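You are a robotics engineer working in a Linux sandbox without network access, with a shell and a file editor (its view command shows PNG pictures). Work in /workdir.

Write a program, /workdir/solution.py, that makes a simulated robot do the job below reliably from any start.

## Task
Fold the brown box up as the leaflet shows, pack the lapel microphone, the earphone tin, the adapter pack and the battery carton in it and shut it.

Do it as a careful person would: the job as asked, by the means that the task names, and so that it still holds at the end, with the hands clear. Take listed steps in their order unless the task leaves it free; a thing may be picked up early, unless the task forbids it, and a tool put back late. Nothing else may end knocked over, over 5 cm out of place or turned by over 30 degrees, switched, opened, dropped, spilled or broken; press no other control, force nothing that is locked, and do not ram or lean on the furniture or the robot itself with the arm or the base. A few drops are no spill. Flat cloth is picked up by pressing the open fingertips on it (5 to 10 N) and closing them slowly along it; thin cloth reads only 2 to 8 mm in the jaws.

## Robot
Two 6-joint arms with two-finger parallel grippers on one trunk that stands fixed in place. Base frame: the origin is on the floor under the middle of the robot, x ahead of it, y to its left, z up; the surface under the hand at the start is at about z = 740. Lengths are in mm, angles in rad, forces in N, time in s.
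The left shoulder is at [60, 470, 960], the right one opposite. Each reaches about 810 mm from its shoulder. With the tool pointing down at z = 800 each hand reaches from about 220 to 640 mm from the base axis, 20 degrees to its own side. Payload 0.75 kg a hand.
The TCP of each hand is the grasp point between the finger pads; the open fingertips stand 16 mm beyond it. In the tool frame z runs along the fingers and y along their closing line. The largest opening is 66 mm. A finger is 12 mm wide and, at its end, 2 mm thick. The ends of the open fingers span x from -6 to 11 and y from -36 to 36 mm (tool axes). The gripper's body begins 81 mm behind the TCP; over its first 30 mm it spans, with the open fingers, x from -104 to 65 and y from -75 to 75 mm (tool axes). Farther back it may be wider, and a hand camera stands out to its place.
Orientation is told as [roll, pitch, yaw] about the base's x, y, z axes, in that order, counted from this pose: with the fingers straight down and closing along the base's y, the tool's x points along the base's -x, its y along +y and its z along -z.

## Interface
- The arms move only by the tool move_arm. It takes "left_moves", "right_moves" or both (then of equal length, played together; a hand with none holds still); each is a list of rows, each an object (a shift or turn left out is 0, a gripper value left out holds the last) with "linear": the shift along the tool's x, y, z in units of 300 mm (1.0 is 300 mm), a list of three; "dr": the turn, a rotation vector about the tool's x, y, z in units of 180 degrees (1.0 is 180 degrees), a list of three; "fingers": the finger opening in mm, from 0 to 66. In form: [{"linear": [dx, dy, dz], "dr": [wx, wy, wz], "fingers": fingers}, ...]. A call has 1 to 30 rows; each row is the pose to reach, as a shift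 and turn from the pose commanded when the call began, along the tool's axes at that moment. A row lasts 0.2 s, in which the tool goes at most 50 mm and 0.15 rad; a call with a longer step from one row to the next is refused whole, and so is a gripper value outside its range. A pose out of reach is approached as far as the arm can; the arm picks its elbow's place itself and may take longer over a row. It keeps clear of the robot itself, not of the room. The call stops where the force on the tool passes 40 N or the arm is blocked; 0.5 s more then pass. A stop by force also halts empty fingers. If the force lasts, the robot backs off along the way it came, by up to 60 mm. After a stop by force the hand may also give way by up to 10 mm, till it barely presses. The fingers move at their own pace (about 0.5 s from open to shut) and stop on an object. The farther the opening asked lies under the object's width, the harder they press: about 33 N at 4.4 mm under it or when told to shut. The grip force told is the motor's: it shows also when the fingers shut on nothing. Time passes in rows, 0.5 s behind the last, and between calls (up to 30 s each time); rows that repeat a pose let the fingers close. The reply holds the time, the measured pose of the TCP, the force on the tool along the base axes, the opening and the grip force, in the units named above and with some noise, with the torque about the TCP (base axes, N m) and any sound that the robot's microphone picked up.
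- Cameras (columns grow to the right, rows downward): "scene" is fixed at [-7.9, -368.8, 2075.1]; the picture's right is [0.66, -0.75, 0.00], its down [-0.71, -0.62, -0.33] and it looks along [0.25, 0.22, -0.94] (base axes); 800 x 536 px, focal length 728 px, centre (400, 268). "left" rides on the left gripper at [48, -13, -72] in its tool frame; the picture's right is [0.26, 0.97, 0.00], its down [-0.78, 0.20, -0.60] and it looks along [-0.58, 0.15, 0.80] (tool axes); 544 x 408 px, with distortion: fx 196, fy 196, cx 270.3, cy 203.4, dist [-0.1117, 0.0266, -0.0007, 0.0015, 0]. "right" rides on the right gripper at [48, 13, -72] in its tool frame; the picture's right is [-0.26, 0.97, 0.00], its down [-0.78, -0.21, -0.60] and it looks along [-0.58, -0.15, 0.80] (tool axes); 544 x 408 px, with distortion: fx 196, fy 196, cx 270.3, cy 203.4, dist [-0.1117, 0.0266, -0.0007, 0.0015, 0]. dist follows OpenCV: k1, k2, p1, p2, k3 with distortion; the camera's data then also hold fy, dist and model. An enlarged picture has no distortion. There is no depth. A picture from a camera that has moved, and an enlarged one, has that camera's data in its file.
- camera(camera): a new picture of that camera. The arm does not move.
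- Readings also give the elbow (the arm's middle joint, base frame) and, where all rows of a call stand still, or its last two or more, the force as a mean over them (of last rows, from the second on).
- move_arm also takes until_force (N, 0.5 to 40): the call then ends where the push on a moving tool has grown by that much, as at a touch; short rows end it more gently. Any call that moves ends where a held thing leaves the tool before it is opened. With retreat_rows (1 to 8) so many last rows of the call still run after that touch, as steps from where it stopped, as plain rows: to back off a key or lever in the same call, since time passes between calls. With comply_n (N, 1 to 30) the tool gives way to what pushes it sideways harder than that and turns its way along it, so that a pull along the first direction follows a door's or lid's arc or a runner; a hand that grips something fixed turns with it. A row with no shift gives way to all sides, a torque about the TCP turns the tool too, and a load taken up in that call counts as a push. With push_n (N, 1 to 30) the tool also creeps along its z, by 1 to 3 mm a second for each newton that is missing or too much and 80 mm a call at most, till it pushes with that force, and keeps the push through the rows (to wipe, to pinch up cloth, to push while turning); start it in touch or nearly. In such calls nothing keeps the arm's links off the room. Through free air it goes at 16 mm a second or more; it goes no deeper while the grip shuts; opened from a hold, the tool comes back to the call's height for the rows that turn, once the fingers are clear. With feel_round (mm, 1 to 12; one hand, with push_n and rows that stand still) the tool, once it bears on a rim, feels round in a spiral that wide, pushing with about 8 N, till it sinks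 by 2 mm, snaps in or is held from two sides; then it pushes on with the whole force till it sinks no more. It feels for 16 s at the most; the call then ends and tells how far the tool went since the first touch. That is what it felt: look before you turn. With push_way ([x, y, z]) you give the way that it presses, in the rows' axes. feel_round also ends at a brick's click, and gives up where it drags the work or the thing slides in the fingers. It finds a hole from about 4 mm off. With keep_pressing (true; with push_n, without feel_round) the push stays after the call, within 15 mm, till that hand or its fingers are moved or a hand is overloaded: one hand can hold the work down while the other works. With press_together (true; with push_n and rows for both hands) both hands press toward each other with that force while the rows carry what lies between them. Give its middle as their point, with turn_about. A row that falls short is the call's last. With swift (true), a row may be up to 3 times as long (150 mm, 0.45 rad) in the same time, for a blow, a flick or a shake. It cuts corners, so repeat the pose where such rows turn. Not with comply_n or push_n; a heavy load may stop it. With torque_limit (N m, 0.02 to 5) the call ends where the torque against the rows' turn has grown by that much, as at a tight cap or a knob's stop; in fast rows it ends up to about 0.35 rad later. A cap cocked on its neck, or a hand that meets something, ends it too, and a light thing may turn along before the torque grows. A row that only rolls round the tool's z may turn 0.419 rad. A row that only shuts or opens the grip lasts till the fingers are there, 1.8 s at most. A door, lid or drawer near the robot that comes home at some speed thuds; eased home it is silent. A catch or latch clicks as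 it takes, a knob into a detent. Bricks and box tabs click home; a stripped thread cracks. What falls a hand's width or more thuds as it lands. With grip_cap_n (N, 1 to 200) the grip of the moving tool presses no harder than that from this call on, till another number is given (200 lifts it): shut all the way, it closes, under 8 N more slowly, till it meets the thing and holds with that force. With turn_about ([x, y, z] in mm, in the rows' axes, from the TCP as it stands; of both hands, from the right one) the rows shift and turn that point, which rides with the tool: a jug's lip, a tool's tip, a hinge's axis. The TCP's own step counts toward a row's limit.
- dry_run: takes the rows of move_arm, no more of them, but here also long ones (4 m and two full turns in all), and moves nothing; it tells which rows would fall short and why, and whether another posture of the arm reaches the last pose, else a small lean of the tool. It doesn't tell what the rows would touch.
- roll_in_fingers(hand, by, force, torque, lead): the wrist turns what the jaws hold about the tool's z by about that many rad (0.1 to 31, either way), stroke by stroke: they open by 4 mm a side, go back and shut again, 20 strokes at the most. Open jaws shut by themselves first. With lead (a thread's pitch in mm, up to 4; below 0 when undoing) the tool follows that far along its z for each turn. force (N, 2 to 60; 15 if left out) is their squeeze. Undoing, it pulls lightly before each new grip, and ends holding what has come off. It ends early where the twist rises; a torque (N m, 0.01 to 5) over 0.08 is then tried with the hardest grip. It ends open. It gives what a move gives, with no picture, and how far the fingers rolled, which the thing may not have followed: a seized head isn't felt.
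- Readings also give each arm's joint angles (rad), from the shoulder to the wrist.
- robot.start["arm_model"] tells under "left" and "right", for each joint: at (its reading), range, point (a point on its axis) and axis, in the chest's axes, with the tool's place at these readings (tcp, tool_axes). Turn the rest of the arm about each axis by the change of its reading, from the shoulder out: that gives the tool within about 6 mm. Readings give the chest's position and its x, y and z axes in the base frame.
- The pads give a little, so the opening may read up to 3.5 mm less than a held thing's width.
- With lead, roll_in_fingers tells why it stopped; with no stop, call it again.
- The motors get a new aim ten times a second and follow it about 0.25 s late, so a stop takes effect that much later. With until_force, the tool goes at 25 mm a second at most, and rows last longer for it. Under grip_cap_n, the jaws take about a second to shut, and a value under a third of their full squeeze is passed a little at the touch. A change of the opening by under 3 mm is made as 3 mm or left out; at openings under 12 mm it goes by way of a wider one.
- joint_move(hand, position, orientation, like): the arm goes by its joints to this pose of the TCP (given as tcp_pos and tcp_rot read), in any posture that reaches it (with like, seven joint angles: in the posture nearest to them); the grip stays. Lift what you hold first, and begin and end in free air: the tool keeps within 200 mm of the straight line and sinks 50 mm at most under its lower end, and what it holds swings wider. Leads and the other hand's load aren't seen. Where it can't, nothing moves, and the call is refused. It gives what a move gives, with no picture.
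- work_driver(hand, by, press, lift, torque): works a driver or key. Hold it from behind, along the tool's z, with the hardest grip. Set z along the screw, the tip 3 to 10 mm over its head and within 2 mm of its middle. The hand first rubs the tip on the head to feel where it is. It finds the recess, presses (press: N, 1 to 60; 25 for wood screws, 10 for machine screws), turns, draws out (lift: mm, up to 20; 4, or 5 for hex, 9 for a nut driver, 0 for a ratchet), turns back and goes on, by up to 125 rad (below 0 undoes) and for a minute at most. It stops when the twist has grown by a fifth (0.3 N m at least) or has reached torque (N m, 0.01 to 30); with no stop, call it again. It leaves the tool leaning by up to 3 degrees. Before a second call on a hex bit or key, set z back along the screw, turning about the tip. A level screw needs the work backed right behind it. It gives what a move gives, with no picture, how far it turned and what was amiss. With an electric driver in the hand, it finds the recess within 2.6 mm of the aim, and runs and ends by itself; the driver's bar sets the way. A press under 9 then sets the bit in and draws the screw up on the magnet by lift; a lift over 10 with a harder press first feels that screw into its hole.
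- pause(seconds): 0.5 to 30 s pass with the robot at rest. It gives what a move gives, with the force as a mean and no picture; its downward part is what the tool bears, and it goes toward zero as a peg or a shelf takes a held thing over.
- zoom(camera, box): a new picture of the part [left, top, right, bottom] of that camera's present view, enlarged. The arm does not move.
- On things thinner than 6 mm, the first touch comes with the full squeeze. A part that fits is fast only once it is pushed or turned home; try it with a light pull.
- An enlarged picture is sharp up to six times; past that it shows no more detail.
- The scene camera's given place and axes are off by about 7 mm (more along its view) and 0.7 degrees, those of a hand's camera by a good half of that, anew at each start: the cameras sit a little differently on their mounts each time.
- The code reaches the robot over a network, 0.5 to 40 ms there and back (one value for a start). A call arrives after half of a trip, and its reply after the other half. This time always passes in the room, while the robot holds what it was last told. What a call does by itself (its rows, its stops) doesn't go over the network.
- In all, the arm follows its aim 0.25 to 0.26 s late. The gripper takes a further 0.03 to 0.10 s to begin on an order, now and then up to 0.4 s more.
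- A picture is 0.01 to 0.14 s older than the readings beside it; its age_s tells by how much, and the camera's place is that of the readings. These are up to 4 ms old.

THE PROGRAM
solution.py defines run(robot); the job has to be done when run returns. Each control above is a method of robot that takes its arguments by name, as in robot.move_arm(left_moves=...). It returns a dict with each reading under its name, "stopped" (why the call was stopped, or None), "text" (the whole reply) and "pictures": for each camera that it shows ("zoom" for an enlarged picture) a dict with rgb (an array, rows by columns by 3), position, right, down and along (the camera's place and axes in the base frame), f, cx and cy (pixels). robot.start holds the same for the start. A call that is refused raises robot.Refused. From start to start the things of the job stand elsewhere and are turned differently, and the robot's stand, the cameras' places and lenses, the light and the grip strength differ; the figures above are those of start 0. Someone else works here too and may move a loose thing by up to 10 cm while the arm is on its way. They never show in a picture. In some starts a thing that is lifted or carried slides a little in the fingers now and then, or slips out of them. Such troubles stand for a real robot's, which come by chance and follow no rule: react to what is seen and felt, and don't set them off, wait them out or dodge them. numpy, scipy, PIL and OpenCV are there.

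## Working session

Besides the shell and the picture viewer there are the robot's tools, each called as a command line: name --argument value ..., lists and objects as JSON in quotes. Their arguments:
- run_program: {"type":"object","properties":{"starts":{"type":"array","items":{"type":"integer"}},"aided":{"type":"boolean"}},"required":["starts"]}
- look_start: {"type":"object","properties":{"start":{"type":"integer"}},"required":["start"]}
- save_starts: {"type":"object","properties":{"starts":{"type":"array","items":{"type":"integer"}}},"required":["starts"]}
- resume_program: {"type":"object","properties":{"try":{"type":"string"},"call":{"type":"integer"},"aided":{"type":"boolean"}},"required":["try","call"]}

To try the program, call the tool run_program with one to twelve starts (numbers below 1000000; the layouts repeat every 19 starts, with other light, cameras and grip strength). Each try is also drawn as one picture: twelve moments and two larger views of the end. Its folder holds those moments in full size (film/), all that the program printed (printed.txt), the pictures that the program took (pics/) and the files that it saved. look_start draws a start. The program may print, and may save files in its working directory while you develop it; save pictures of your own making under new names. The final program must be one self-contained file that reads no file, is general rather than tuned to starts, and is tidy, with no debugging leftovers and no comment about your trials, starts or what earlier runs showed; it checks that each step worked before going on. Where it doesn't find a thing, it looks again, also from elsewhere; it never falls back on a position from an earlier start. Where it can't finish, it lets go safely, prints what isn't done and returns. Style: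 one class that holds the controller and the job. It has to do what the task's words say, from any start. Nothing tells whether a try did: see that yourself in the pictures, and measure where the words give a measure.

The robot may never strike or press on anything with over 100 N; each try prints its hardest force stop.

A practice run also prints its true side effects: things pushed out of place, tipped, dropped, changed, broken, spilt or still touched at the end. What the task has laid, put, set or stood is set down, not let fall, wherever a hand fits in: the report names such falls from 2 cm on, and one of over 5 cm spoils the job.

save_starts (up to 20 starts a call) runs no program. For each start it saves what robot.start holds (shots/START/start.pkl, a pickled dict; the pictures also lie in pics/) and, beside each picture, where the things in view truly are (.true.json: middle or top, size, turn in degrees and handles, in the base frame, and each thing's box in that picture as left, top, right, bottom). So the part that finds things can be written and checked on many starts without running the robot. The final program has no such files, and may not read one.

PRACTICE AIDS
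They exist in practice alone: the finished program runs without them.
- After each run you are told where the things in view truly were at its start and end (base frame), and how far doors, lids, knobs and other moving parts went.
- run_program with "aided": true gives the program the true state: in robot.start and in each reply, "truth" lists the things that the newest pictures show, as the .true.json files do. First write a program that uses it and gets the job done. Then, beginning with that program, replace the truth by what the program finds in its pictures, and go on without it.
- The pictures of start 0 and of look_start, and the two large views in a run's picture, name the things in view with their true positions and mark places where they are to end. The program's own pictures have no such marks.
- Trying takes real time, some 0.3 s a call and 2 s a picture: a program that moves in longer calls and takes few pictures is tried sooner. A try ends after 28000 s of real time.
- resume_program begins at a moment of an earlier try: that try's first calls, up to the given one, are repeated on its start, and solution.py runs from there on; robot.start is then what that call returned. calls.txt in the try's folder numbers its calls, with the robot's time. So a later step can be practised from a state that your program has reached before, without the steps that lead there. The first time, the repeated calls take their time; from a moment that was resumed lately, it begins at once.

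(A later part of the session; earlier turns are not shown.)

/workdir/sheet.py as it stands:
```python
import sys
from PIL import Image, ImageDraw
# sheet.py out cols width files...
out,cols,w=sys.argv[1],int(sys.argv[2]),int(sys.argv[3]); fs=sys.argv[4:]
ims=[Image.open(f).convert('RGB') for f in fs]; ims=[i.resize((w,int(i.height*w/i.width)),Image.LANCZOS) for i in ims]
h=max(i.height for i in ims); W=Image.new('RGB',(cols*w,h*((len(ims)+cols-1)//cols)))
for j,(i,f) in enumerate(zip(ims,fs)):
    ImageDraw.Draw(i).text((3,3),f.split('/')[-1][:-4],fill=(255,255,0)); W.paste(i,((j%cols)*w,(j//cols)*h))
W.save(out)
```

run_program --starts '[159,160,161,162,163,164]' --aided true

```text
start 159: the program ran to its end; ended at 1196 s after 643 calls; force stops 0; side effects: none; picture: runs/079_start159/film.png
truly, at the start (base frame, mm): brown box middle [424.0, 43.0, 741.0], turned 14.0 degrees; lapel microphone middle [542.0, -299.0, 754.0], turned -96.0 degrees; brown box inside top [423.0, 45.0, 743.0], turned 14.0 degrees; earphone tin middle [462.0, -286.0, 754.0], turned -99.0 degrees; adapter pack middle [388.0, -274.0, 754.0], turned -102.0 degrees; battery carton middle [322.0, -263.0, 753.0], turned -95.0 degrees; brown box left side middle [306.0, 15.0, 741.0], turned to 0.0 degrees (shut 90.0, open 0.0); brown box left front ear middle [334.0, -99.0, 741.0], turned to -0.0 degrees (shut 90.0, open 0.0); brown box left back ear middle [279.0, 127.0, 741.0], turned to 0.0 degrees (shut 90.0, open 0.0); brown box front wall middle [451.0, -70.0, 741.0], turned to -0.0 degrees (shut 90.0, open 0.0); brown box wall top middle [458.0, -97.0, 741.0], turned to -0.0 degrees (shut 90.0, open 0.0); brown box back wall middle [396.0, 156.0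, 741.0], turned to -0.0 degrees (shut 90.0, open 0.0); brown box inner wall middle [464.0, -123.0, 741.0], turned to 0.0 degrees (shut 90.0, open 0.0); goods tray middle [435.0, -282.0, 745.0], turned -99.0 degrees; brown box left lid wing middle [261.0, 241.0, 741.0], turned to 0.0 degrees (shut 90.0, open 0.0); brown box right side middle [541.0, 72.0, 741.0], turned to 0.0 degrees (shut 90.0, open 0.0)
truly, at the end (base frame, mm): brown box middle [437.0, -52.0, 741.0], turned -1.0 degrees; lapel microphone middle [542.0, -299.0, 754.0], turned -96.0 degrees; brown box inside top [437.0, -50.0, 743.0], turned -1.0 degrees; earphone tin middle [462.0, -286.0, 754.0], turned -99.0 degrees; adapter pack middle [388.0, -274.0, 754.0], turned -102.0 degrees; battery carton middle [322.0, -263.0, 753.0], turned -95.0 degrees; brown box lid flap middle [439.0, 228.0, 890.0], turned to 0.8 degrees (shut 90.0, open 0.0); goods tray middle [435.0, -282.0, 745.0], turned -99.0 degrees; brown box left lid wing middle [327.0, 153.0, 820.0], turned to 0.2 degrees (shut 90.0, open 0.0); brown box lid middle [439.0, 150.0, 818.0], turned to 20.0 degrees (shut 90.0, open 0.0)
truly, parts that move: brown box left side turns from 90 (shut) to 0 (open) degrees: 0 at the start, 0 to 155.5 on the way, 89.7 at the end; brown box left front ear turns from 90 (shut) to 0 (open) degrees: -0 at the start, -60.9 to 143.7 on the way, 89.6 at the end; brown box left back ear turns from 90 (shut) to 0 (open) degrees: 0 at the start, -60.8 to 144.9 on the way, 85.8 at the end; brown box front wall turns from 90 (shut) to 0 (open) degrees: -0 at the start, -0.3 to 90.6 on the way, 89.5 at the end; brown box wall top turns from 90 (shut) to 0 (open) degrees: -0 at the start, -0.3 to 98.1 on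 the way, 83.4 at the end; brown box back wall turns from 90 (shut) to 0 (open) degrees: -0 at the start, -0 to 44.3 on the way, 22.1 at the end; brown box inner wall turns from 90 (shut) to 0 (open) degrees: 0 at the start, -0.5 to 109.2 on the way, 95.7 at the end; brown box left lid wing turns from 90 (shut) to 0 (open) degrees: 0 at the start, 0 to 0.3 on the way, 0.2 at the end

start 160: the program ran to its end; ended at 1299 s after 722 calls; force stops 0; side effects: none; picture: runs/079_start160/film.png
truly, at the start (base frame, mm): brown box middle [461.0, 8.0, 741.0], turned -3.0 degrees; lapel microphone middle [584.0, -334.0, 754.0], turned -99.0 degrees; brown box inside top [461.0, 10.0, 743.0], turned -3.0 degrees; earphone tin middle [505.0, -317.0, 754.0], turned -102.0 degrees; adapter pack middle [431.0, -301.0, 754.0], turned -105.0 degrees; battery carton middle [366.0, -287.0, 753.0], turned -98.0 degrees; brown box left side middle [340.0, 15.0, 741.0], turned to 0.0 degrees (shut 90.0, open 0.0); brown box left back ear middle [346.0, 130.0, 741.0], turned to 0.0 degrees (shut 90.0, open 0.0); brown box left front ear middle [334.0, -103.0, 741.0], turned to -0.0 degrees (shut 90.0, open 0.0); brown box back wall middle [467.0, 125.0, 741.0], turned to -0.0 degrees (shut 90.0, open 0.0); brown box front wall middle [455.0, -108.0, 741.0], turned to -0.0 degrees (shut 90.0, open 0.0); goods tray middle [478.0, -311.0, 745.0], turned -102.0 degrees; brown box wall top middle [453.0, -136.0, 741.0], turned to -0.0 degrees (shut 90.0, open 0.0); brown box inner wall middle [452.0, -163.0, 741.0], turned to 0.0 degrees (shut 90.0, open 0.0); brown box left lid wing middle [362.0, 244.0, 741.0], turned to 0.0 degrees (shut 90.0, open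 0.0); brown box right side middle [582.0, 2.0, 741.0], turned to 0.0 degrees (shut 90.0, open 0.0)
truly, at the end (base frame, mm): brown box middle [431.0, -47.0, 741.0], turned -2.0 degrees; brown box inside top [431.0, -46.0, 743.0], turned -2.0 degrees; goods tray middle [478.0, -311.0, 745.0], turned -102.0 degrees
truly, parts that move: brown box left side turns from 90 (shut) to 0 (open) degrees: 0 at the start, 0 to 156.3 on the way, 89.6 at the end; brown box left back ear turns from 90 (shut) to 0 (open) degrees: 0 at the start, -63.9 to 148.4 on the way, 89.4 at the end; brown box left front ear turns from 90 (shut) to 0 (open) degrees: -0 at the start, -63.9 to 144.9 on the way, 89.6 at the end; brown box back wall turns from 90 (shut) to 0 (open) degrees: -0 at the start, -0.2 to 90.5 on the way, 87.5 at the end; brown box front wall turns from 90 (shut) to 0 (open) degrees: -0 at the start, -0.3 to 90.8 on the way, 89.6 at the end; brown box wall top turns from 90 (shut) to 0 (open) degrees: -0 at the start, -0.3 to 97.6 on the way, 81.2 at the end; brown box inner wall turns from 90 (shut) to 0 (open) degrees: 0 at the start, -0.5 to 109.6 on the way, 99 at the end; brown box left lid wing turns from 90 (shut) to 0 (open) degrees: 0 at the start, 0 to 152 on the way, 90.4 at the end

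start 161: the program ran to its end; ended at 1233 s after 694 calls; force stops 0; side effects: none; picture: runs/079_start161/film.png
truly, at the start (base frame, mm): brown box middle [476.0, 38.0, 741.0], turned 6.0 degrees; lapel microphone middle [539.0, -254.0, 754.0], turned -83.0 degrees; brown box inside top [476.0, 40.0, 743.0], turned 6.0 degrees; earphone tin middle [458.0, -260.0, 754.0], turned -86.0 degrees; adapter pack middle [383.0, -266.0, 754.0], turned -89.0 degrees; battery carton middle [317.0, -271.0, 753.0], turned -82.0 degrees; brown box left side middle [355.0, 25.0, 741.0], turned to 0.0 degrees (shut 90.0, open 0.0); brown box left back ear middle [343.0, 140.0, 741.0], turned to 0.0 degrees (shut 90.0, open 0.0); brown box back wall middle [463.0, 154.0, 741.0], turned to -0.0 degrees (shut 90.0, open 0.0); brown box left front ear middle [368.0, -92.0, 741.0], turned to -0.0 degrees (shut 90.0, open 0.0); brown box left lid wing middle [341.0, 255.0, 741.0], turned to 0.0 degrees (shut 90.0, open 0.0); brown box front wall middle [488.0, -77.0, 741.0], turned to -0.0 degrees (shut 90.0, open 0.0); brown box wall top middle [491.0, -105.0, 741.0], turned to -0.0 degrees (shut 90.0, open 0.0); brown box lid middle [452.0, 264.0, 741.0], turned to 0.0 degrees (shut 90.0, open 0.0); goods tray middle [431.0, -263.0, 745.0], turned -86.0 degrees; brown box inner wall middle [494.0, -132.0, 741.0], turned to 0.0 degrees (shut 90.0, open 0.0)
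truly, at the end (base frame, mm): brown box middle [432.0, -47.0, 741.0], turned 2.0 degrees; brown box inside top [432.0, -45.0, 743.0], turned 2.0 degrees; goods tray middle [431.0, -263.0, 745.0], turned -86.0 degrees
truly, parts that move: brown box left side turns from 90 (shut) to 0 (open) degrees: 0 at the start, 0 to 159 on the way, 89.4 at the end; brown box left back ear turns from 90 (shut) to 0 (open) degrees: 0 at the start, -72.2 to 147.2 on the way, 89.4 at the end; brown box back wall turns from 90 (shut) to 0 (open) degrees: -0 at the start, -0.4 to 90.5 on the way, 87.5 at the end; brown box left front ear turns from 90 (shut) to 0 (open) degrees: -0 at the start, -72.2 to 145.4 on the way, 89.6 at the end; brown box left lid wing turns from 90 (shut) to 0 (open) degrees: 0 at the start, 0 to 151.3 on the way, 89.9 at the end; brown box front wall turns from 90 (shut) to 0 (open) degrees: -0 at the start, -0.2 to 90.6 on the way, 89.5 at the end; brown box wall top turns from 90 (shut) to 0 (open) degrees: -0 at the start, -0 to 98 on the way, 82.8 at the end; brown box lid turns from 90 (shut) to 0 (open) degrees: 0 at the start, -4.4 to 94.3 on the way, 94.3 at the end

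start 162: the program ran to its end; ended at 1264 s after 706 calls; force stops 0; side effects: none; picture: runs/079_start162/film.png
truly, at the start (base frame, mm): brown box middle [467.0, 3.0, 741.0], turned 6.0 degrees; lapel microphone middle [480.0, -278.0, 754.0], turned -89.0 degrees; brown box inside top [467.0, 4.0, 743.0], turned 6.0 degrees; earphone tin middle [400.0, -275.0, 754.0], turned -92.0 degrees; adapter pack middle [325.0, -271.0, 754.0], turned -95.0 degrees; battery carton middle [258.0, -268.0, 753.0], turned -88.0 degrees; brown box left side middle [346.0, -10.0, 741.0], turned to 0.0 degrees (shut 90.0, open 0.0); brown box left back ear middle [335.0, 106.0, 741.0], turned to 0.0 degrees (shut 90.0, open 0.0); brown box left front ear middle [358.0, -126.0, 741.0], turned to -0.0 degrees (shut 90.0, open 0.0); brown box back wall middle [455.0, 118.0, 741.0], turned to -0.0 degrees (shut 90.0, open 0.0); brown box front wall middle [479.0, -113.0, 741.0], turned to -0.0 degrees (shut 90.0, open 0.0); goods tray middle [373.0, -273.0, 745.0], turned -92.0 degrees; brown box wall top middle [481.0, -141.0, 741.0], turned to -0.0 degrees (shut 90.0, open 0.0); brown box left lid wing middle [333.0, 221.0, 741.0], turned to 0.0 degrees (shut 90.0, open 0.0); brown box inner wall middle [484.0, -168.0, 741.0], turned to 0.0 degrees (shut 90.0, open 0.0); brown box right side middle [588.0, 15.0, 741.0], turned to 0.0 degrees (shut 90.0, open 0.0)
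truly, at the end (base frame, mm): brown box middle [430.0, -58.0, 741.0], turned 0.0 degrees; brown box inside top [430.0, -57.0, 743.0], turned 0.0 degrees; goods tray middle [373.0, -273.0, 745.0], turned -92.0 degrees
truly, parts that move: brown box left side turns from 90 (shut) to 0 (open) degrees: 0 at the start, 0 to 158.4 on the way, 90 at the end; brown box left back ear turns from 90 (shut) to 0 (open) degrees: 0 at the start, -70.2 to 148.4 on the way, 89.4 at the end; brown box left front ear turns from 90 (shut) to 0 (open) degrees: -0 at the start, -70.3 to 145.6 on the way, 89.6 at the end; brown box back wall turns from 90 (shut) to 0 (open) degrees: -0 at the start, -0.5 to 90.5 on the way, 87.5 at the end; brown box front wall turns from 90 (shut) to 0 (open) degrees: -0 at the start, -0.3 to 90.7 on the way, 89.5 at the end; brown box wall top turns from 90 (shut) to 0 (open) degrees: -0 at the start, -0 to 98.3 on the way, 81.5 at the end; brown box left lid wing turns from 90 (shut) to 0 (open) degrees: 0 at the start, 0 to 152.2 on the way, 90.5 at the end; brown box inner wall turns from 90 (shut) to 0 (open) degrees: 0 at the start, -0.3 to 100.1 on the way, 97.6 at the end

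start 163: the program ran to its end; ended at 1301 s after 723 calls; force stops 1, the hardest at 40 N; side effects: none; picture: runs/079_start163/film.png
truly, at the start (base frame, mm): brown box middle [405.0, 19.0, 741.0], turned -3.0 degrees; lapel microphone middle [550.0, -258.0, 754.0], turned -76.0 degrees; brown box inside top [405.0, 21.0, 743.0], turned -3.0 degrees; earphone tin middle [471.0, -274.0, 754.0], turned -79.0 degrees; adapter pack middle [397.0, -289.0, 754.0], turned -82.0 degrees; battery carton middle [332.0, -302.0, 753.0], turned -75.0 degrees; brown box left side middle [284.0, 25.0, 741.0], turned to 0.0 degrees (shut 90.0, open 0.0); brown box front wall middle [399.0, -97.0, 741.0], turned to -0.0 degrees (shut 90.0, open 0.0); brown box left front ear middle [278.0, -92.0, 741.0], turned to -0.0 degrees (shut 90.0, open 0.0); brown box back wall middle [411.0, 135.0, 741.0], turned to -0.0 degrees (shut 90.0, open 0.0); brown box left back ear middle [290.0, 141.0, 741.0], turned to 0.0 degrees (shut 90.0, open 0.0); brown box wall top middle [397.0, -125.0, 741.0], turned to -0.0 degrees (shut 90.0, open 0.0); brown box right side middle [526.0, 12.0, 741.0], turned to 0.0 degrees (shut 90.0, open 0.0); brown box inner wall middle [395.0, -152.0, 741.0], turned to 0.0 degrees (shut 90.0, open 0.0); brown box right front ear middle [519.0, -105.0, 741.0], turned to -0.0 degrees (shut 90.0, open 0.0); brown box right back ear middle [532.0, 128.0, 741.0], turned to 0.0 degrees (shut 90.0, open 0.0)
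truly, at the end (base frame, mm): brown box middle [429.0, -58.0, 741.0], turned 0.0 degrees; lapel microphone middle [462.0, -86.0, 753.0], turned -90.0 degrees; brown box inside top [429.0, -56.0, 743.0], turned 0.0 degrees; goods tray middle [444.0, -280.0, 745.0], turned -79.0 degrees
truly, parts that move: brown box left side turns from 90 (shut) to 0 (open) degrees: 0 at the start, 0 to 158.7 on the way, 89.5 at the end; brown box front wall turns from 90 (shut) to 0 (open) degrees: -0 at the start, -0.3 to 90.8 on the way, 89.5 at the end; brown box left front ear turns from 90 (shut) to 0 (open) degrees: -0 at the start, -71.3 to 144.3 on the way, 89.6 at the end; brown box back wall turns from 90 (shut) to 0 (open) degrees: -0 at the start, -0 to 90.5 on the way, 87.5 at the end; brown box left back ear turns from 90 (shut) to 0 (open) degrees: 0 at the start, -71.3 to 147.7 on the way, 89.4 at the end; brown box wall top turns from 90 (shut) to 0 (open) degrees: -0 at the start, -0 to 98.3 on the way, 82.1 at the end; brown box right side turns from 90 (shut) to 0 (open) degrees: 0 at the start, 0 to 157.4 on the way, 89.9 at the end; brown box inner wall turns from 90 (shut) to 0 (open) degrees: 0 at the start, -0.3 to 100.3 on the way, 97.7 at the end

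start 164: the program ran to its end; ended at 1212 s after 641 calls; force stops 0; side effects: none; picture: runs/079_start164/film.png
truly, at the start (base frame, mm): brown box middle [471.0, 11.0, 741.0], turned 7.0 degrees; lapel microphone middle [641.0, -275.0, 754.0], turned -93.0 degrees; brown box inside top [471.0, 12.0, 743.0], turned 7.0 degrees; earphone tin middle [560.0, -267.0, 754.0], turned -96.0 degrees; adapter pack middle [486.0, -259.0, 754.0], turned -99.0 degrees; battery carton middle [419.0, -253.0, 753.0], turned -92.0 degrees; goods tray middle [533.0, -264.0, 745.0], turned -96.0 degrees; brown box left side middle [351.0, -3.0, 741.0], turned to -0.0 degrees (shut 90.0, open 0.0); brown box left back ear middle [337.0, 112.0, 741.0], turned to 0.0 degrees (shut 90.0, open 0.0); brown box inner wall middle [491.0, -160.0, 741.0], turned to 0.0 degrees (shut 90.0, open 0.0); brown box left front ear middle [364.0, -120.0, 741.0], turned to -0.0 degrees (shut 90.0, open 0.0); brown box wall top middle [488.0, -132.0, 741.0], turned to -0.0 degrees (shut 90.0, open 0.0); brown box back wall middle [458.0, 126.0, 741.0], turned to -0.0 degrees (shut 90.0, open 0.0); brown box front wall middle [484.0, -105.0, 741.0], turned to -0.0 degrees (shut 90.0, open 0.0); brown box left lid wing middle [334.0, 227.0, 741.0], turned to 0.0 degrees (shut 90.0, open 0.0); brown box lid middle [445.0, 236.0, 741.0], turned to -0.0 degrees (shut 90.0, open 0.0)
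truly, at the end (base frame, mm): brown box middle [433.0, -49.0, 741.0], turned 4.0 degrees; lapel microphone middle [641.0, -275.0, 754.0], turned -93.0 degrees; brown box inside top [433.0, -47.0, 743.0], turned 4.0 degrees; earphone tin middle [560.0, -267.0, 754.0], turned -96.0 degrees; adapter pack middle [486.0, -259.0, 754.0], turned -99.0 degrees; battery carton middle [419.0, -253.0, 753.0], turned -92.0 degrees; brown box lid flap middle [411.0, 233.0, 890.0], turned to -1.4 degrees (shut 90.0, open 0.0); brown box left lid wing middle [327.0, 133.0, 842.0], turned to 91.1 degrees (shut 90.0, open 0.0); brown box lid middle [417.0, 149.0, 825.0], turned to 1.5 degrees (shut 90.0, open 0.0); goods tray middle [533.0, -264.0, 745.0], turned -96.0 degrees
truly, parts that move: brown box left side turns from 90 (shut) to 0 (open) degrees: -0 at the start, -0 to 157 on the way, 89.4 at the end; brown box left back ear turns from 90 (shut) to 0 (open) degrees: 0 at the start, -65.8 to 146.4 on the way, 86.7 at the end; brown box inner wall turns from 90 (shut) to 0 (open) degrees: 0 at the start, -0.1 to 109.3 on the way, 98.8 at the end; brown box left front ear turns from 90 (shut) to 0 (open) degrees: -0 at the start, -65.8 to 145.8 on the way, 89.6 at the end; brown box wall top turns from 90 (shut) to 0 (open) degrees: -0 at the start, -0 to 97.7 on the way, 80.2 at the end; brown box back wall turns from 90 (shut) to 0 (open) degrees: -0 at the start, -0.5 to 89.7 on the way, 36.8 at the end; brown box front wall turns from 90 (shut) to 0 (open) degrees: -0 at the start, -0.3 to 90.6 on the way, 89.5 at the end; brown box left lid wing turns from 90 (shut) to 0 (open) degrees: 0 at the start, -0.4 to 152.2 on the way, 91.1 at the end
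```

```bash
cd /workdir && ./outs.sh 6 b; for s in 159 164; do echo "=== $s"; sed -n '/STEP tow/,$p' runs/079_start$s/notes.txt | sed "s/'front wall': 89.5, 'wall top': 80.0, 'inner wall': 99.0, //; s/'near side': 90.0, 'near front ear': 89.5, //; s/'far side': 90.0, 'far front ear': 89.5, //" | cut -c1-220 | tail -62; done
```

```text
== runs/079_start159
    cal rms 0.76  box [421.53  41.38 740.  ] 13.52
  raise_back_wall 481 -> 433 -54 -0.3 {back wall: 46} misfit 0.05 TRUE {lid: 25, back wall: 24}
   -> 433 -54 -0.3  misfit 0.05 TRUE {lid: 25, back wall: 24}
  fold_wing_far 500 -> 432 -43 0.0 {near back ear: 94, far back ear: 101, far wing: 76} misfit 0.16 TRUE {lid: 20, far wing: 69, near back ear: 86, back wall: 22, far back ear: 90, xy: [-1.0, 12.0]}
   -> 433 -42 -0.1  misfit 0.16 TRUE {lid: 20, far wing: 69, near back ear: 86, back wall: 22, far back ear: 90, xy: [-1.0, 13.0]}
   -> 433 -43 -0.1  misfit 0.07 TRUE {lid: 20, far wing: 69, near back ear: 86, back wall: 22, far back ear: 90, xy: [-1.0, 12.0]}
   -> 433 -40 -0.1 {front wall: 72, near back ear: 102, far back ear: 105} misfit 0.02 TRUE {lid: 20, far wing: 69, near back ear: 86, back wall: 22, front wall: 90, far back ear: 90, xy: [-1.0, 15.0]}
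  fold_wing_far 525 -> 433 -40 -0.1  misfit 0.02 TRUE {lid: 20, far wing: 69, near back ear: 86, back wall: 22, front wall: 90, far back ear: 90, xy: [-0.0, 14.0]}
  fold_wing_far 547 -> 433 -40 -0.1  TRUE {lid: 20, far wing: 69, near back ear: 86, back wall: 22, front wall: 90, far back ear: 90, xy: [0.0, 14.0]}
  fold_wing_far 569 -> 433 -40 -0.1  misfit 0.02 TRUE {lid: 20, far wing: 69, near back ear: 86, back wall: 22, front wall: 90, far back ear: 89, xy: [0.0, 14.0]}
  fold_wing_far 591 -> 433 -40 -0.1  misfit 0.02 TRUE {lid: 20, far wing: 69, near back ear: 86, back wall: 22, front wall: 90, far back ear: 89, xy: [0.0, 14.0]}
  fold_wing_far 613 -> 434 -39 -0.1  TRUE {lid: 20, far wing: 69, near back ear: 86, back wall: 22, front wall: 90, far back ear: 89, xy: [-1.0, 15.0]}
    FAILED 635 Traceback (most recent call last):
      File "solution.py", line 1879, in job
        stages[0][0]()
        ~~~~~~~~~~~~^^
      File "solution.py", line 1851, in fold_rims
        self.until(lambda: self.angle[end + " wing"] > 87, partial(self.fold_wing, end), f"folding the {end} wing", tries=6)
        ~~~~~~~~~~^^^^^^^^^^^^^^^^^^^^^^^^^^^^^^^^^^^^^^^^^^^^^^^^^^^^^^^^^^^^^^^^^^^^^^^^^^^^^^^^^^^^^^^^^^^^^^^^^^^^^^^^^^
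      File "solution.py", line 1760, in until
        raise GiveUp(f"{what} didnt work")
    <run_path>.GiveUp: folding the far wing didnt work
    Stopped: folding the far wing didnt work. Not done: folding the lids wings and flap; packing the goods; shutting the lid.
  steps 23 slides 2
== runs/079_start160
    cal rms 0.91  box [466.87   2.1  740.  ] -3.52
  shut 672 -> 437 -51 -2.2 {back wall: 87, lid: 97, flap: 87} 
    The box is folded, packed and shut.
  steps 26 slides 1
== runs/079_start161
    cal rms 1.03  box [474.87  33.4  740.  ] 5.4
  shut 644 -> 429 -50 0.9 {back wall: 88, lid: 97, flap: 87} 
    The box is folded, packed and shut.
  steps 25 slides 1
== runs/079_start162
    cal rms 0.6 f box [469.4    4.56 740.  ] 6.09
  shut 653 -> 432 -55 0.5 {back wall: 88, lid: 96, flap: 87} 
    The box is folded, packed and shut.
  steps 26 slides 2
== runs/079_start163
    cal rms 0.87  box [403.96  22.12 740.  ] -3.0
    [prise_front_14] STOP 302 stopped in row 3 (right hand): the force on the too
  shut 673 -> 428 -54 0.5 {back wall: 88, lid: 97, flap: 87} TRUE {near wing: 88}
    The box is folded, packed and shut.
  steps 26 slides 1
== runs/079_start164
    cal rms 3.42  box [466.48  12.79 740.  ] 7.13
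  fold_wing_near 547 -> 432 -50 2.1  TRUE {near wing: 91}
  fold_wing_near 568 -> 431 -49 3.3  TRUE {near wing: 91}
  fold_wing_near 589 -> 429 -48 4.0  TRUE {near wing: 91}
  fold_wing_near 611 -> 428 -46 5.2  TRUE {near wing: 91}
    FAILED 633 Traceback (most recent call last):
      File "solution.py", line 1879, in job
        stages[0][0]()
        ~~~~~~~~~~~~^^
      File "solution.py", line 1851, in fold_rims
        self.until(lambda: self.angle[end + " wing"] > 87, partial(self.fold_wing, end), f"folding the {end} wing", tries=6)
        ~~~~~~~~~~^^^^^^^^^^^^^^^^^^^^^^^^^^^^^^^^^^^^^^^^^^^^^^^^^^^^^^^^^^^^^^^^^^^^^^^^^^^^^^^^^^^^^^^^^^^^^^^^^^^^^^^^^^
      File "solution.py", line 1760, in until
        raise GiveUp(f"{what} didnt work")
    <run_path>.GiveUp: folding the near wing didnt work
    Stopped: folding the near wing didnt work. Not done: folding the lids wings and flap; packing the goods; shutting the lid.
  steps 24 slides 2
=== 159
  easiest right (32, np.int64(85)) 13.9
  easiest left (-1, 78) 4.0
  [510] l round [29, 56, -23] [29, 56, 18] e [ 1  0 -1] w41 g0 {'lid': 24.7, 'near back ear': 86.0, 'back wall': 24.0} box [ 0 -1] -0.4
  [511] l pinched [29, 57, -5] e [ 1  2 -3] w2 g33 {'back wall': 27.4} box [ 0 -1] -0.6
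  [513] l turned [-16, 57, 22] e [ 1  1 -3] w2 g33 {'lid': 18.9, 'far wing': 117.8} box [ 0 -1] -0.6
  [516] l open [-1, 58, 30] [21, 58, 21] e [ 1  3 -2] w24 g0 {'far wing': 69.0} box [ 0 -1] -0.5
SEE 522 fold_wing_far [432. -43.] 0.0 {'back wall': 44.0, 'near back ear': 94.2, 'far back ear': 101.3, 'far wing': 76.0} | misfit 0.16 TRUE {'lid': 20, 'far wing': 69, 'near back ear': 86, 'back wall': 22, 'far back ear
SEE 523 fold_wing_far [433. -42.] -0.1 {'back wall': 44.6, 'near back ear': 96.6, 'far back ear': 102.0, 'far wing': 77.6} | misfit 0.16 TRUE {'lid': 20, 'far wing': 69, 'near back ear': 86, 'back wall': 22, 'far back ea
SEE 524 fold_wing_far [433. -43.] -0.1 {'back wall': 44.0, 'near back ear': 98.2, 'far back ear': 100.1, 'far wing': 76.8} | misfit 0.07 TRUE {'lid': 20, 'far wing': 69, 'near back ear': 86, 'back wall': 22, 'far back ea
SEE 525 fold_wing_far [433. -40.] -0.1 {'front wall': 72.0, 'wall top': 81.0, 'inner wall': 99.0, 'back wall': 45.5, 'flap': -1.6, 'near side': 90.0, 'near front ear': 90.8, 'near back ear': 101.6, 'near wing': -3.0, 'fa
STEP fold_wing_far 525
  easiest right (32, np.int64(85)) 14.3
  easiest left (-1, 66) 8.3
  [535] l round [-17, 67, 23] [22, 68, 15] e [-1 -1  0] w40 g0 {'near wing': 0.2, 'back wall': 22.4, 'wall top': 83.4} box [  0 -15] -0.6
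  [536] l pinched [2, 67, 19] e [-1 -1  0] w0 g26 {} box [  0 -15] -0.6
  [538] l turned [-35, 67, 1] e [-4 -1  0] w0 g26 {} box [  0 -14] -0.5
  [541] l open [-19, 68, 18] [5, 69, 19] e [-2  0 -1] w24 g0 {} box [  1 -15] -0.8
SEE 547 fold_wing_far [433. -40.] -0.1 {'front wall': 72.0, 'wall top': 81.0, 'inner wall': 99.0, 'back wall': 45.4, 'flap': -1.0, 'near side': 90.0, 'near front ear': 90.8, 'near back ear': 101.6, 'near wing': -2.0, 'fa
STEP fold_wing_far 547
  easiest right (32, np.int64(85)) 14.3
  easiest left (-1, 66) 8.0
  [557] l round [-17, 69, 23] [22, 69, 14] e [-1  1  0] w40 g0 {} box [  0 -15] -0.6
  [558] l pinched [3, 70, 20] e [-1  2  1] w0 g26 {} box [  0 -15] -0.6
  [560] l turned [-34, 69, 2] e [-2  1  1] w0 g26 {} box [  0 -15] -0.7
  [563] l open [-18, 69, 20] [6, 69, 22] e [-1  1  1] w24 g0 {} box [  1 -15] -0.6
SEE 569 fold_wing_far [433. -40.] -0.1 {'front wall': 72.0, 'wall top': 81.0, 'inner wall': 99.0, 'back wall': 45.2, 'flap': -1.0, 'near side': 90.0, 'near front ear': 90.8, 'near back ear': 101.6, 'far side': 89.4, 'far
STEP fold_wing_far 569
  easiest right (32, np.int64(85)) 14.4
  easiest left (-1, 66) 8.0
  [579] l round [-15, 67, 24] [24, 68, 15] e [ 1 -1  1] w40 g0 {'lid': 19.8} box [  0 -15] -0.6
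  [580] l pinched [5, 68, 21] e [1 0 2] w0 g26 {} box [  0 -15] -0.6
  [582] l turned [-32, 68, 2] e [0 0 1] w0 g25 {} box [  0 -15] -0.7
  [585] l open [-16, 68, 21] [8, 68, 22] e [0 0 1] w24 g0 {} box [  0 -15] -0.6
SEE 591 fold_wing_far [433. -40.] -0.1 {'front wall': 72.0, 'wall top': 81.0, 'inner wall': 99.0, 'back wall': 45.2, 'flap': -1.0, 'near side': 90.0, 'near front ear': 90.8, 'near back ear': 101.2, 'far side': 89.4, 'far
STEP fold_wing_far 591
  easiest right (32, np.int64(85)) 14.4
  easiest left (-1, 66) 8.0
  [601] l round [-16, 68, 25] [23, 68, 16] e [-1  0  1] w40 g0 {} box [  0 -15] -0.5
  [602] l pinched [4, 68, 21] e [-1  0  2] w0 g26 {} box [  0 -15] -0.5
  [604] l turned [-32, 66, 3] e [-2 -1  2] w0 g26 {} box [  0 -15] -0.5
  [607] l open [-18, 67, 19] [6, 67, 21] e [-2 -1  0] w24 g0 {} box [  0 -15] -0.5
SEE 613 fold_wing_far [433. -40.] -0.1 {'front wall': 72.0, 'wall top': 81.0, 'inner wall': 99.0, 'back wall': 45.2, 'flap': -1.0, 'near side': 90.0, 'near front ear': 90.8, 'near back ear': 100.8, 'far side': 89.4, 'far
STEP fold_wing_far 613
  easiest right (32, np.int64(85)) 14.4
  easiest left (-1, 66) 8.0
  [623] l round [-15, 67, 23] [24, 68, 15] e [ 0 -1  0] w40 g0 {} box [  0 -14] -0.6
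  [624] l pinched [4, 67, 20] e [ 0 -1  0] w0 g25 {} box [  0 -14] -0.6
  [626] l turned [-33, 67, 2] e [-2 -1  1] w0 g26 {} box [  1 -14] -0.6
  [629] l open [-19, 67, 19] [5, 68, 21] e [-2  0  0] w24 g0 {} box [  1 -14] -0.6
SEE 635 fold_wing_far [434. -39.] -0.1 {'front wall': 72.0, 'wall top': 81.0, 'inner wall': 99.0, 'back wall': 45.2, 'flap': -1.0, 'near side': 90.0, 'near front ear': 90.8, 'near back ear': 100.8, 'far side': 89.4, 'far
FAILED 635 Traceback (most recent call last):
  File "solution.py", line 1879, in job
    stages[0][0]()
    ~~~~~~~~~~~~^^
  File "solution.py", line 1851, in fold_rims
    self.until(lambda: self.angle[end + " wing"] > 87, partial(self.fold_wing, end), f"folding the {end} wing", tries=6)
    ~~~~~~~~~~^^^^^^^^^^^^^^^^^^^^^^^^^^^^^^^^^^^^^^^^^^^^^^^^^^^^^^^^^^^^^^^^^^^^^^^^^^^^^^^^^^^^^^^^^^^^^^^^^^^^^^^^^^
  File "solution.py", line 1760, in until
    raise GiveUp(f"{what} didn't work")
<run_path>.GiveUp: folding the far wing didn't work

Stopped: folding the far wing didn't work. Not done: folding the lid's wings and flap; packing the goods; shutting the lid.
=== 164
  [498] l open [-15, 59, 29] [9, 59, 31] e [0 1 0] w24 g0 {'flap': -1.4, 'far wing': 90.5} box [ 0 -1] -0.3
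SEE 504 fold_wing_far [433. -54.] 0.2 {'back wall': 40.2, 'near back ear': 88.6, 'far back ear': 88.2, 'far wing': 91.2} |  
STEP fold_wing_near 504
  easiest right (32, np.int64(85)) 14.3
  easiest left (-1, -78) 12.5
  [514] l round [31, -55, -20] [31, -55, 20] e [0 0 1] w40 g0 {'back wall': 37.3} box [ 0 -1] -0.1
  [515] l pinched [31, -55, 1] e [ 0 -1  1] w2 g25 {'back wall': 39.0} box [ 1 -1] -0.2
  [517] l turned [-15, -55, 27] e [-1  0  2] w2 g25 {'near wing': 115.7} box [ 0 -1] -0.1
  [520] l open [0, -54, 33] [22, -54, 25] e [1 0 1] w24 g0 {'near wing': 68.4} box [0 0] 0.1
SEE 526 fold_wing_near [433. -53.] 0.5 {'back wall': 40.4, 'near back ear': 88.1, 'near wing': 68.0, 'far back ear': 87.7, 'far wing': 91.2} |  
STEP fold_wing_near 526
  easiest right (32, np.int64(85)) 14.6
  easiest left (-1, -66) 15.7
  [535] l round [-6, -57, 36] [31, -57, 21] e [0 0 0] w40 g0 {'back wall': 37.5} box [0 0] -0.3
  [536] l pinched [12, -57, 29] e [-1  0  0] w2 g25 {} box [0 0] -0.3
  [538] l turned [-32, -57, 13] e [-1  0  0] w2 g25 {'flap': -8.7, 'near wing': 149.3} box [-1  0] 0.3
  [541] l open [-15, -56, 31] [9, -56, 32] e [0 1 1] w24 g0 {'flap': -1.4, 'near wing': 88.9} box [-1  1] 0.3
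SEE 547 fold_wing_near [432. -51.] 1.1 {'back wall': 40.2, 'near back ear': 88.9, 'near wing': 85.1, 'far back ear': 87.7, 'far wing': 91.6} |  
STEP fold_wing_near 547
  easiest right (32, np.int64(85)) 15.0
  easiest left (-1, -66) 19.0
  [556] l round [-17, -57, 32] [23, -57, 29] e [0 1 0] w40 g0 {} box [ 0 -1] -0.2
  [557] l pinched [2, -57, 31] e [-1  1  0] w2 g25 {'near wing': 84.1} box [ 0 -1] 0.0
  [559] l turned [-33, -57, 9] e [0 1 0] w2 g25 {'flap': -12.0, 'near wing': 151.8} box [-1  0] 0.8
  [562] l open [-18, -57, 30] [6, -57, 32] e [1 1 1] w24 g0 {'flap': -1.5, 'near wing': 90.9, 'lid': 2.2} box [-1  0] 0.6
SEE 568 fold_wing_near [432. -50.] 2.1 {'back wall': 40.0, 'near back ear': 89.0, 'near wing': 84.7, 'far back ear': 88.0, 'far wing': 92.0} |  TRUE {'near wing': 91}
STEP fold_wing_near 568
  easiest right (32, np.int64(85)) 15.8
  easiest left (-1, -66) 19.5
  [577] l round [-17, -58, 32] [23, -58, 28] e [ 0  0 -1] w40 g0 {} box [ 0 -1] -0.1
  [578] l pinched [3, -58, 29] e [ 0  0 -1] w2 g25 {'near wing': 83.6} box [ 0 -1] -0.1
  [580] l turned [-32, -57, 10] e [1 0 1] w3 g25 {'flap': -12.5, 'near wing': 152.1, 'lid': -0.2} box [-1  0] 0.7
  [583] l open [-17, -57, 29] [7, -58, 32] e [2 0 0] w24 g0 {'flap': -1.4, 'near wing': 91.1} box [-1  0] 0.7
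SEE 589 fold_wing_near [431. -49.] 3.3 {'back wall': 39.6, 'near back ear': 88.0, 'near wing': 86.0, 'far back ear': 87.6, 'far wing': 91.0} |  TRUE {'near wing': 91}
STEP fold_wing_near 589
  easiest right (32, np.int64(85)) 16.6
  easiest left (-1, -66) 20.1
  [599] l round [-17, -58, 33] [23, -57, 30] e [-1  0  0] w40 g0 {'lid': 1.6} box [ 0 -1] -0.4
  [600] l pinched [3, -58, 31] e [ 0 -1  1] w2 g25 {'near wing': 84.1} box [ 0 -1] -0.2
  [602] l turned [-33, -58, 9] e [0 0 0] w3 g25 {'flap': -11.8, 'near wing': 151.9, 'lid': 0.0} box [-1  0] 0.5
  [605] l open [-18, -58, 30] [6, -58, 32] e [2 0 0] w24 g0 {'flap': -1.4, 'near wing': 91.1} box [-2  0] 0.5
SEE 611 fold_wing_near [429. -48.] 4.0 {'back wall': 39.3, 'near back ear': 88.0, 'near wing': 86.3, 'far back ear': 87.0, 'far wing': 91.4} |  TRUE {'near wing': 91}
STEP fold_wing_near 611
  easiest right (32, np.int64(85)) 16.9
  easiest left (-1, -66) 20.9
  [621] l round [-18, -57, 32] [22, -56, 29] e [0 1 0] w40 g0 {'lid': 1.6} box [0 0] -0.1
  [622] l pinched [3, -56, 30] e [ 0  1 -1] w2 g25 {'near wing': 84.2} box [0 0] -0.1
  [624] l turned [-32, -57, 9] e [ 2  0 -1] w3 g24 {'flap': -13.6, 'near wing': 151.8, 'lid': -0.9} box [-1  1] 0.9
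  [627] l open [-18, -57, 29] [6, -58, 31] e [ 2  0 -1] w24 g0 {'flap': -1.4, 'near wing': 91.1, 'lid': 1.5} box [-1  1] 0.9
SEE 633 fold_wing_near [428. -46.] 5.2 {'back wall': 39.3, 'near back ear': 88.6, 'near wing': 86.5, 'far back ear': 87.6, 'far wing': 91.8} |  TRUE {'near wing': 91}
FAILED 633 Traceback (most recent call last):
  File "solution.py", line 1879, in job
    stages[0][0]()
    ~~~~~~~~~~~~^^
  File "solution.py", line 1851, in fold_rims
    self.until(lambda: self.angle[end + " wing"] > 87, partial(self.fold_wing, end), f"folding the {end} wing", tries=6)
    ~~~~~~~~~~^^^^^^^^^^^^^^^^^^^^^^^^^^^^^^^^^^^^^^^^^^^^^^^^^^^^^^^^^^^^^^^^^^^^^^^^^^^^^^^^^^^^^^^^^^^^^^^^^^^^^^^^^^
  File "solution.py", line 1760, in until
    raise GiveUp(f"{what} didn't work")
<run_path>.GiveUp: folding the near wing didn't work

Stopped: folding the near wing didn't work. Not done: folding the lid's wings and flap; packing the goods; shutting the lid.
```

```bash
cd /workdir && for s in 159 160 161; do echo "=== $s"; sed -n '/STEP tow/,/STEP fold_wing_far/p' runs/079_start$s/notes.txt | sed "s/'front wall': 89.5, 'wall top': 80.0, 'inner wall': 99.0, //; s/'near side': 90.0, 'near front ear': 89.5, //; s/'far side': 90.0, 'far front ear': 89.5, //" | cut -c1-220 ; done; python3 sheet.py tmp/a.png 2 640 runs/079_start159/s_*tip_tray.png runs/079_start159/s_499*.png runs/079_start164/s_568*.png runs/079_start160/s_*raise_back*.png
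```

```text
=== 159
STEP tow 443
  easiest right (24, 90, 90) 5.4
  [450] r pinched [-98, 8, 29] e [1 2 2] w2 g17 {} box [2 0] 0.1
  [453] r towed [-98, 7, 29] e [-1  3  2] w2 g18 {} box [0 0] -0.3
  [454] r open [-112, 6, 29] [-82, 6, 29] e [-1  2  2] w30 g0 {} box [0 0] -0.3
SEE 458 tow [430. -55.] -0.2 {'near back ear': 85.3, 'far back ear': 89.4} |  
STEP tip_tray 458
  easiest left (40, np.int64(-82)) 15.7
  easiest right (6, 90, 90) 20.4
  [470] r pinched [-98, 6, 27] e [-1  0  0] w2 g17 {} box [ 1 -1] -0.2
  [471] r up [-97, 27, 81] e [ 0 -7 -5] w2 g17 {'back wall': 43.9} box [ 0 25] -0.1 tilt 44
  [473] r back [-97, 15, 54] e [-1  5  5] w2 g17 {'back wall': 17.5} box [0 4] -0.1 tilt 17
  [477] r open [-113, 5, 27] [-83, 5, 27] e [0 1 0] w30 g0 {'back wall': 16.1} box [2 0] -0.2
SEE 481 tip_tray [432. -54.] -0.2 {'back wall': 14.8, 'near back ear': 85.3, 'far back ear': 89.4} |  
STEP raise_back_wall 481
  easiest right (32, np.int64(85)) 14.0
  [491] l up [-34, 67, 194] [31, 68, 195] e [ 0  3 -3] w66 g0 {'flap': 1.0, 'lid': 53.6, 'near back ear': 87.4} box [ 1 -1] -0.7
  [492] l held [-33, 67, 194] [32, 68, 195] e [ 1  2 -3] w66 g0 {} box [ 1 -1] -0.7
SEE 498 raise_back_wall [433. -54.] -0.3 {'back wall': 45.6, 'near back ear': 85.9, 'far back ear': 90.0} | misfit 0.05 TRUE {'lid': 25, 'back wall': 24}
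SEE 499 raise_back_wall [433. -54.] -0.3 {'back wall': 45.6, 'near back ear': 85.9, 'far back ear': 90.0} | misfit 0.05 TRUE {'lid': 25, 'back wall': 24}
SEE 500 raise_back_wall [433. -54.] -0.3 {'back wall': 45.5, 'near back ear': 84.6, 'far back ear': 88.4} |  TRUE {'lid': 25, 'back wall': 24}
STEP fold_wing_far 500
=== 160
STEP tow 411
  easiest right (18, 90, -90) 0.4
  [419] r pinched [-98, 6, 27] e [-2  1  0] w2 g14 {} box [-1 -1] -0.3
  [422] r towed [-97, 6, 27] e [-1  0  0] w2 g13 {} box [-1 -1] 0.2
  [423] r open [-109, 8, 30] [-79, 8, 30] e [2 1 3] w30 g0 {} box [-1 -1] 0.2
SEE 427 tow [430. -55.] 0.2 {'near back ear': 86.1, 'far back ear': 87.5} |  
STEP tip_tray 427
  easiest left (40, np.int64(-82)) 15.8
  easiest right (6, 90, 90) 20.7
  [441] r pinched [-97, 6, 27] e [-1  0  0] w2 g13 {} box [ 0 -1] -0.1
  [442] r up [-97, 28, 82] e [ 0 -6 -3] w2 g14 {'back wall': 45.0, 'far back ear': 89.8} box [ 0 26] 0.3 tilt 45
  [444] r back [-97, 15, 52] e [0 2 4] w2 g14 {'back wall': 16.0, 'far back ear': 88.2} box [1 2] 0.3 tilt 16
  [448] r open [-112, 4, 26] [-82, 4, 26] e [ 0 -1 -1] w30 g0 {'lid': -1.1} box [1 0] -0.5
SEE 452 tip_tray [431. -54.] -0.2 {'back wall': 14.0, 'near back ear': 86.7, 'far back ear': 87.5} |  
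STEP raise_back_wall 452
  easiest right (32, np.int64(85)) 13.8
  [462] l up [-33, 68, 196] [33, 68, 197] e [-1  3 -1] w66 g0 {'lid': 10.6, 'near back ear': 89.8, 'back wall': 90.3} box [ 0 -2] 0.1
  [463] l held [-32, 68, 196] [34, 68, 197] e [ 1  3 -1] w66 g0 {} box [ 0 -2] 0.1
SEE 469 raise_back_wall [432. -53.] -0.2 {'back wall': 38.5, 'near back ear': 87.9, 'far back ear': 88.5} |  
STEP fold_wing_far 469
=== 161
STEP tow 384
  easiest right (24, 90, 90) 6.2
  [392] r pinched [-97, 4, 24] e [-1 -1 -3] w2 g16 {} box [0 0] -0.1
  [395] r towed [-96, 3, 27] e [-1  0  0] w2 g15 {} box [-1  1] -0.4 tilt 1
  [396] r open [-110, 5, 28] [-80, 5, 28] e [1 1 1] w30 g0 {} box [-1  1] -0.2
SEE 400 tow [429. -54.] -0.2 {'near back ear': 87.0, 'far back ear': 86.9} |  
STEP tip_tray 400
  easiest left (40, np.int64(-82)) 15.9
  easiest right (6, 90, 90) 20.4
  [413] r pinched [-97, 7, 28] e [0 1 1] w2 g16 {} box [ 1 -1] -0.0
  [414] r up [-97, 28, 82] e [ 0 -6 -4] w2 g16 {'back wall': 44.1, 'far back ear': 90.1} box [ 1 25] 0.4 tilt 44
  [416] r back [-97, 13, 53] e [0 3 5] w2 g15 {'back wall': 16.1, 'far back ear': 86.1} box [1 3] -0.6 tilt 16
  [420] r open [-112, 5, 30] [-82, 5, 30] e [2 1 3] w30 g0 {'lid': -1.2} box [2 0] -0.3
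SEE 424 tip_tray [430. -54.] -0.2 {'back wall': 16.2, 'near back ear': 87.0, 'far back ear': 86.3} |  
STEP raise_back_wall 424
  easiest right (32, np.int64(85)) 13.6
  [434] l up [-33, 67, 196] [33, 67, 196] e [ 1  4 -2] w66 g0 {'lid': 10.9, 'near back ear': 89.8, 'back wall': 90.2} box [1 0] -0.3
  [435] l held [-32, 66, 195] [34, 67, 196] e [ 2  3 -2] w66 g0 {} box [1 0] -0.3
SEE 441 raise_back_wall [430. -53.] -0.4 {'back wall': 39.3, 'near back ear': 87.0, 'far back ear': 87.3} |  
STEP fold_wing_far 441
```

View /workdir/tmp/a.png

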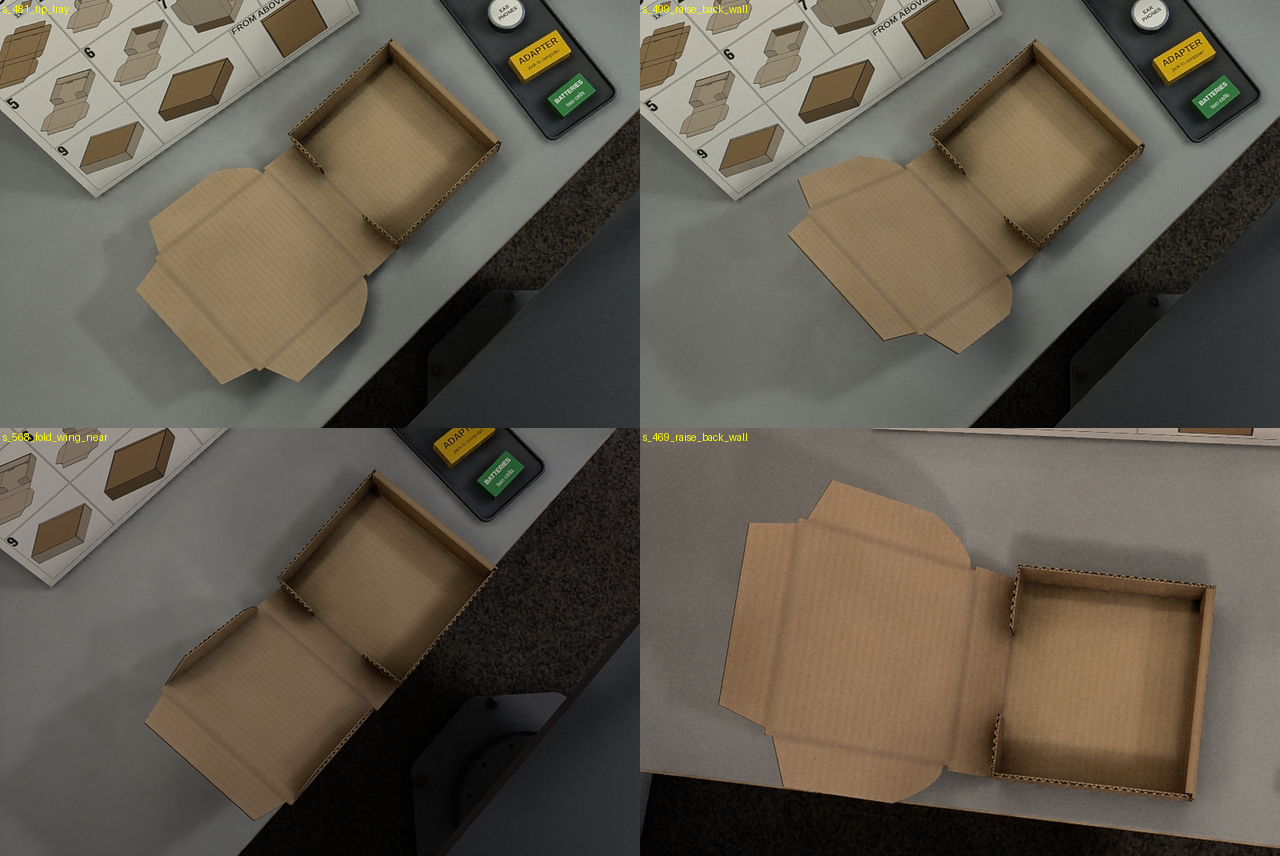

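```bash
cd /workdir && for d in runs/06[6-9]* runs/07[0-2]* runs/079*; do [ -f $d/notes.txt ] && echo $(basename $d) $(grep -A8 "^STEP raise_back_wall" $d/notes.txt | grep "l up" | grep -o "'\(lid\|back wall\)': [-0-9.]*" | tr -d "'") "|" $(grep "l over" $d/notes.txt | grep -o "'\(lid\|back wall\)': [-0-9.]*" | tr -d "'") "|" $(grep "^SEE.*raise_back_wall" $d/notes.txt | tail -1 | grep -o "'\(lid\|back wall\|near back ear\|far back ear\)': [-0-9.]*" | tr -d "'" | sed 's/back ear//'); done | awk '{print}' | cut -c1-170
```

```text
066_start124 | lid: 61.9 back wall: 90.5 | back wall: 37.9 near : 84.7 far : 84.8
066_start125 | lid: 61.2 back wall: 90.5 | back wall: 38.0 near : 85.9 far : 89.0
066_start126 | lid: 61.2 back wall: 90.5 | back wall: 37.4 near : 88.4 far : 87.8
066_start127 | lid: 61.6 back wall: 90.5 | back wall: 37.5 near : 85.9 far : 87.1
066_start128 | lid: 60.7 back wall: 90.5 | back wall: 37.1 near : 84.7 far : 88.0
066_start129 | lid: 61.8 | back wall: 37.3 near : 86.7 far : 87.1
066_start130 | lid: 60.6 back wall: 90.5 | back wall: 37.8 near : 86.7 far : 87.4
066_start131 | lid: 61.2 back wall: 90.5 | back wall: 37.9 near : 87.3 far : 88.6
066_start132 | lid: 60.9 back wall: 90.5 | back wall: 37.1 near : 82.8 far : 85.1
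066_start133 | lid: 61.0 back wall: 90.5 | back wall: 37.0 near : 83.8 far : 86.9
066_start134 | lid: 64.5 back wall: 90.5 | back wall: 37.1 near : 86.5 far : 88.0
066_start136 | | back wall: 37.5 near : 85.0 far : 85.4
067_start133 | |
068_start133 | |
069_start135 | lid: 62.4 back wall: 90.5 | back wall: 37.9 near : 85.9 far : 87.1
069_start137 | lid: 61.4 back wall: 90.5 | back wall: 37.7 near : 86.3 far : 86.7
069_start138 | lid: 62.2 back wall: 90.5 | back wall: 37.1 near : 85.9 far : 86.9
069_start139 | back wall: 90.5 lid: 61.6 | back wall: 37.7 near : 86.3 far : 89.1
069_start140 | lid: 61.2 back wall: 90.5 | back wall: 37.8 near : 85.5 far : 85.5
069_start141 | lid: 62.1 back wall: 90.5 | back wall: 38.0 near : 86.9 far : 87.1
069_start142 | lid: 60.9 back wall: 90.5 | back wall: 37.5 near : 85.9 far : 85.9
069_start143 | lid: 61.2 back wall: 90.5 | back wall: 37.4 near : 88.4 far : 86.9
069_start144 | lid: 61.0 back wall: 90.5 | back wall: 37.1 near : 88.1 far : 87.1
069_start145 | lid: 61.5 back wall: 90.5 | back wall: 37.1 near : 87.5 far : 86.3
069_start155 | lid: 61.5 back wall: 90.5 | back wall: 36.9 near : 87.0 far : 87.7
069_start174 | lid: 61.8 back wall: 90.5 | back wall: 37.9 near : 86.1 far : 86.9
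070_start137 | |
071_start146 | lid: 61.2 back wall: 90.5 | back wall: 37.3 near : 87.1 far : 87.5
071_start147 | lid: 61.0 back wall: 90.5 | back wall: 38.0 near : 85.9 far : 87.1
071_start148 | lid: 60.5 back wall: 90.5 | back wall: 37.6 near : 87.1 far : 87.7
071_start149 | lid: 60.1 back wall: 90.5 | back wall: 37.8 near : 86.3 far : 87.1
071_start150 | lid: 61.6 back wall: 90.5 | back wall: 37.3 near : 88.0 far : 87.7
071_start151 | lid: 61.6 back wall: 90.5 | back wall: 38.1 near : 85.3 far : 87.9
071_start152 | lid: 61.6 back wall: 90.5 | back wall: 38.0 near : 87.1 far : 88.7
071_start153 | lid: 62.7 back wall: 90.5 | back wall: 37.7 near : 86.3 far : 87.3
071_start154 | lid: 61.5 back wall: 90.5 | back wall: 37.5 near : 84.4 far : 87.1
071_start156 | lid: 60.2 back wall: 90.5 | back wall: 37.0 near : 86.3 far : 86.7
071_start157 | lid: 60.3 back wall: 90.5 | back wall: 38.4 near : 87.7 far : 85.9
071_start158 | back wall: 90.5 lid: 62.2 | back wall: 37.6 near : 85.9 far : 89.0
079_start159 lid: 53.6 | | back wall: 45.5 near : 84.6 far : 88.4 lid: 25 back wall: 24
079_start160 lid: 10.6 back wall: 90.3 | lid: 60.9 back wall: 90.5 | back wall: 38.5 near : 87.9 far : 88.5
079_start161 lid: 10.9 back wall: 90.2 | lid: 61.7 back wall: 90.5 | back wall: 39.3 near : 87.0 far : 87.3
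079_start162 lid: 10.6 back wall: 90.1 | lid: 61.6 back wall: 90.5 | back wall: 39.0 near : 88.3 far : 86.7
079_start163 lid: 11.1 back wall: 90.5 | lid: 61.4 back wall: 90.5 | back wall: 38.8 near : 87.1 far : 86.7
079_start164 lid: 13.4 back wall: 88.2 | | back wall: 41.4 near : 87.3 far : 87.1
```

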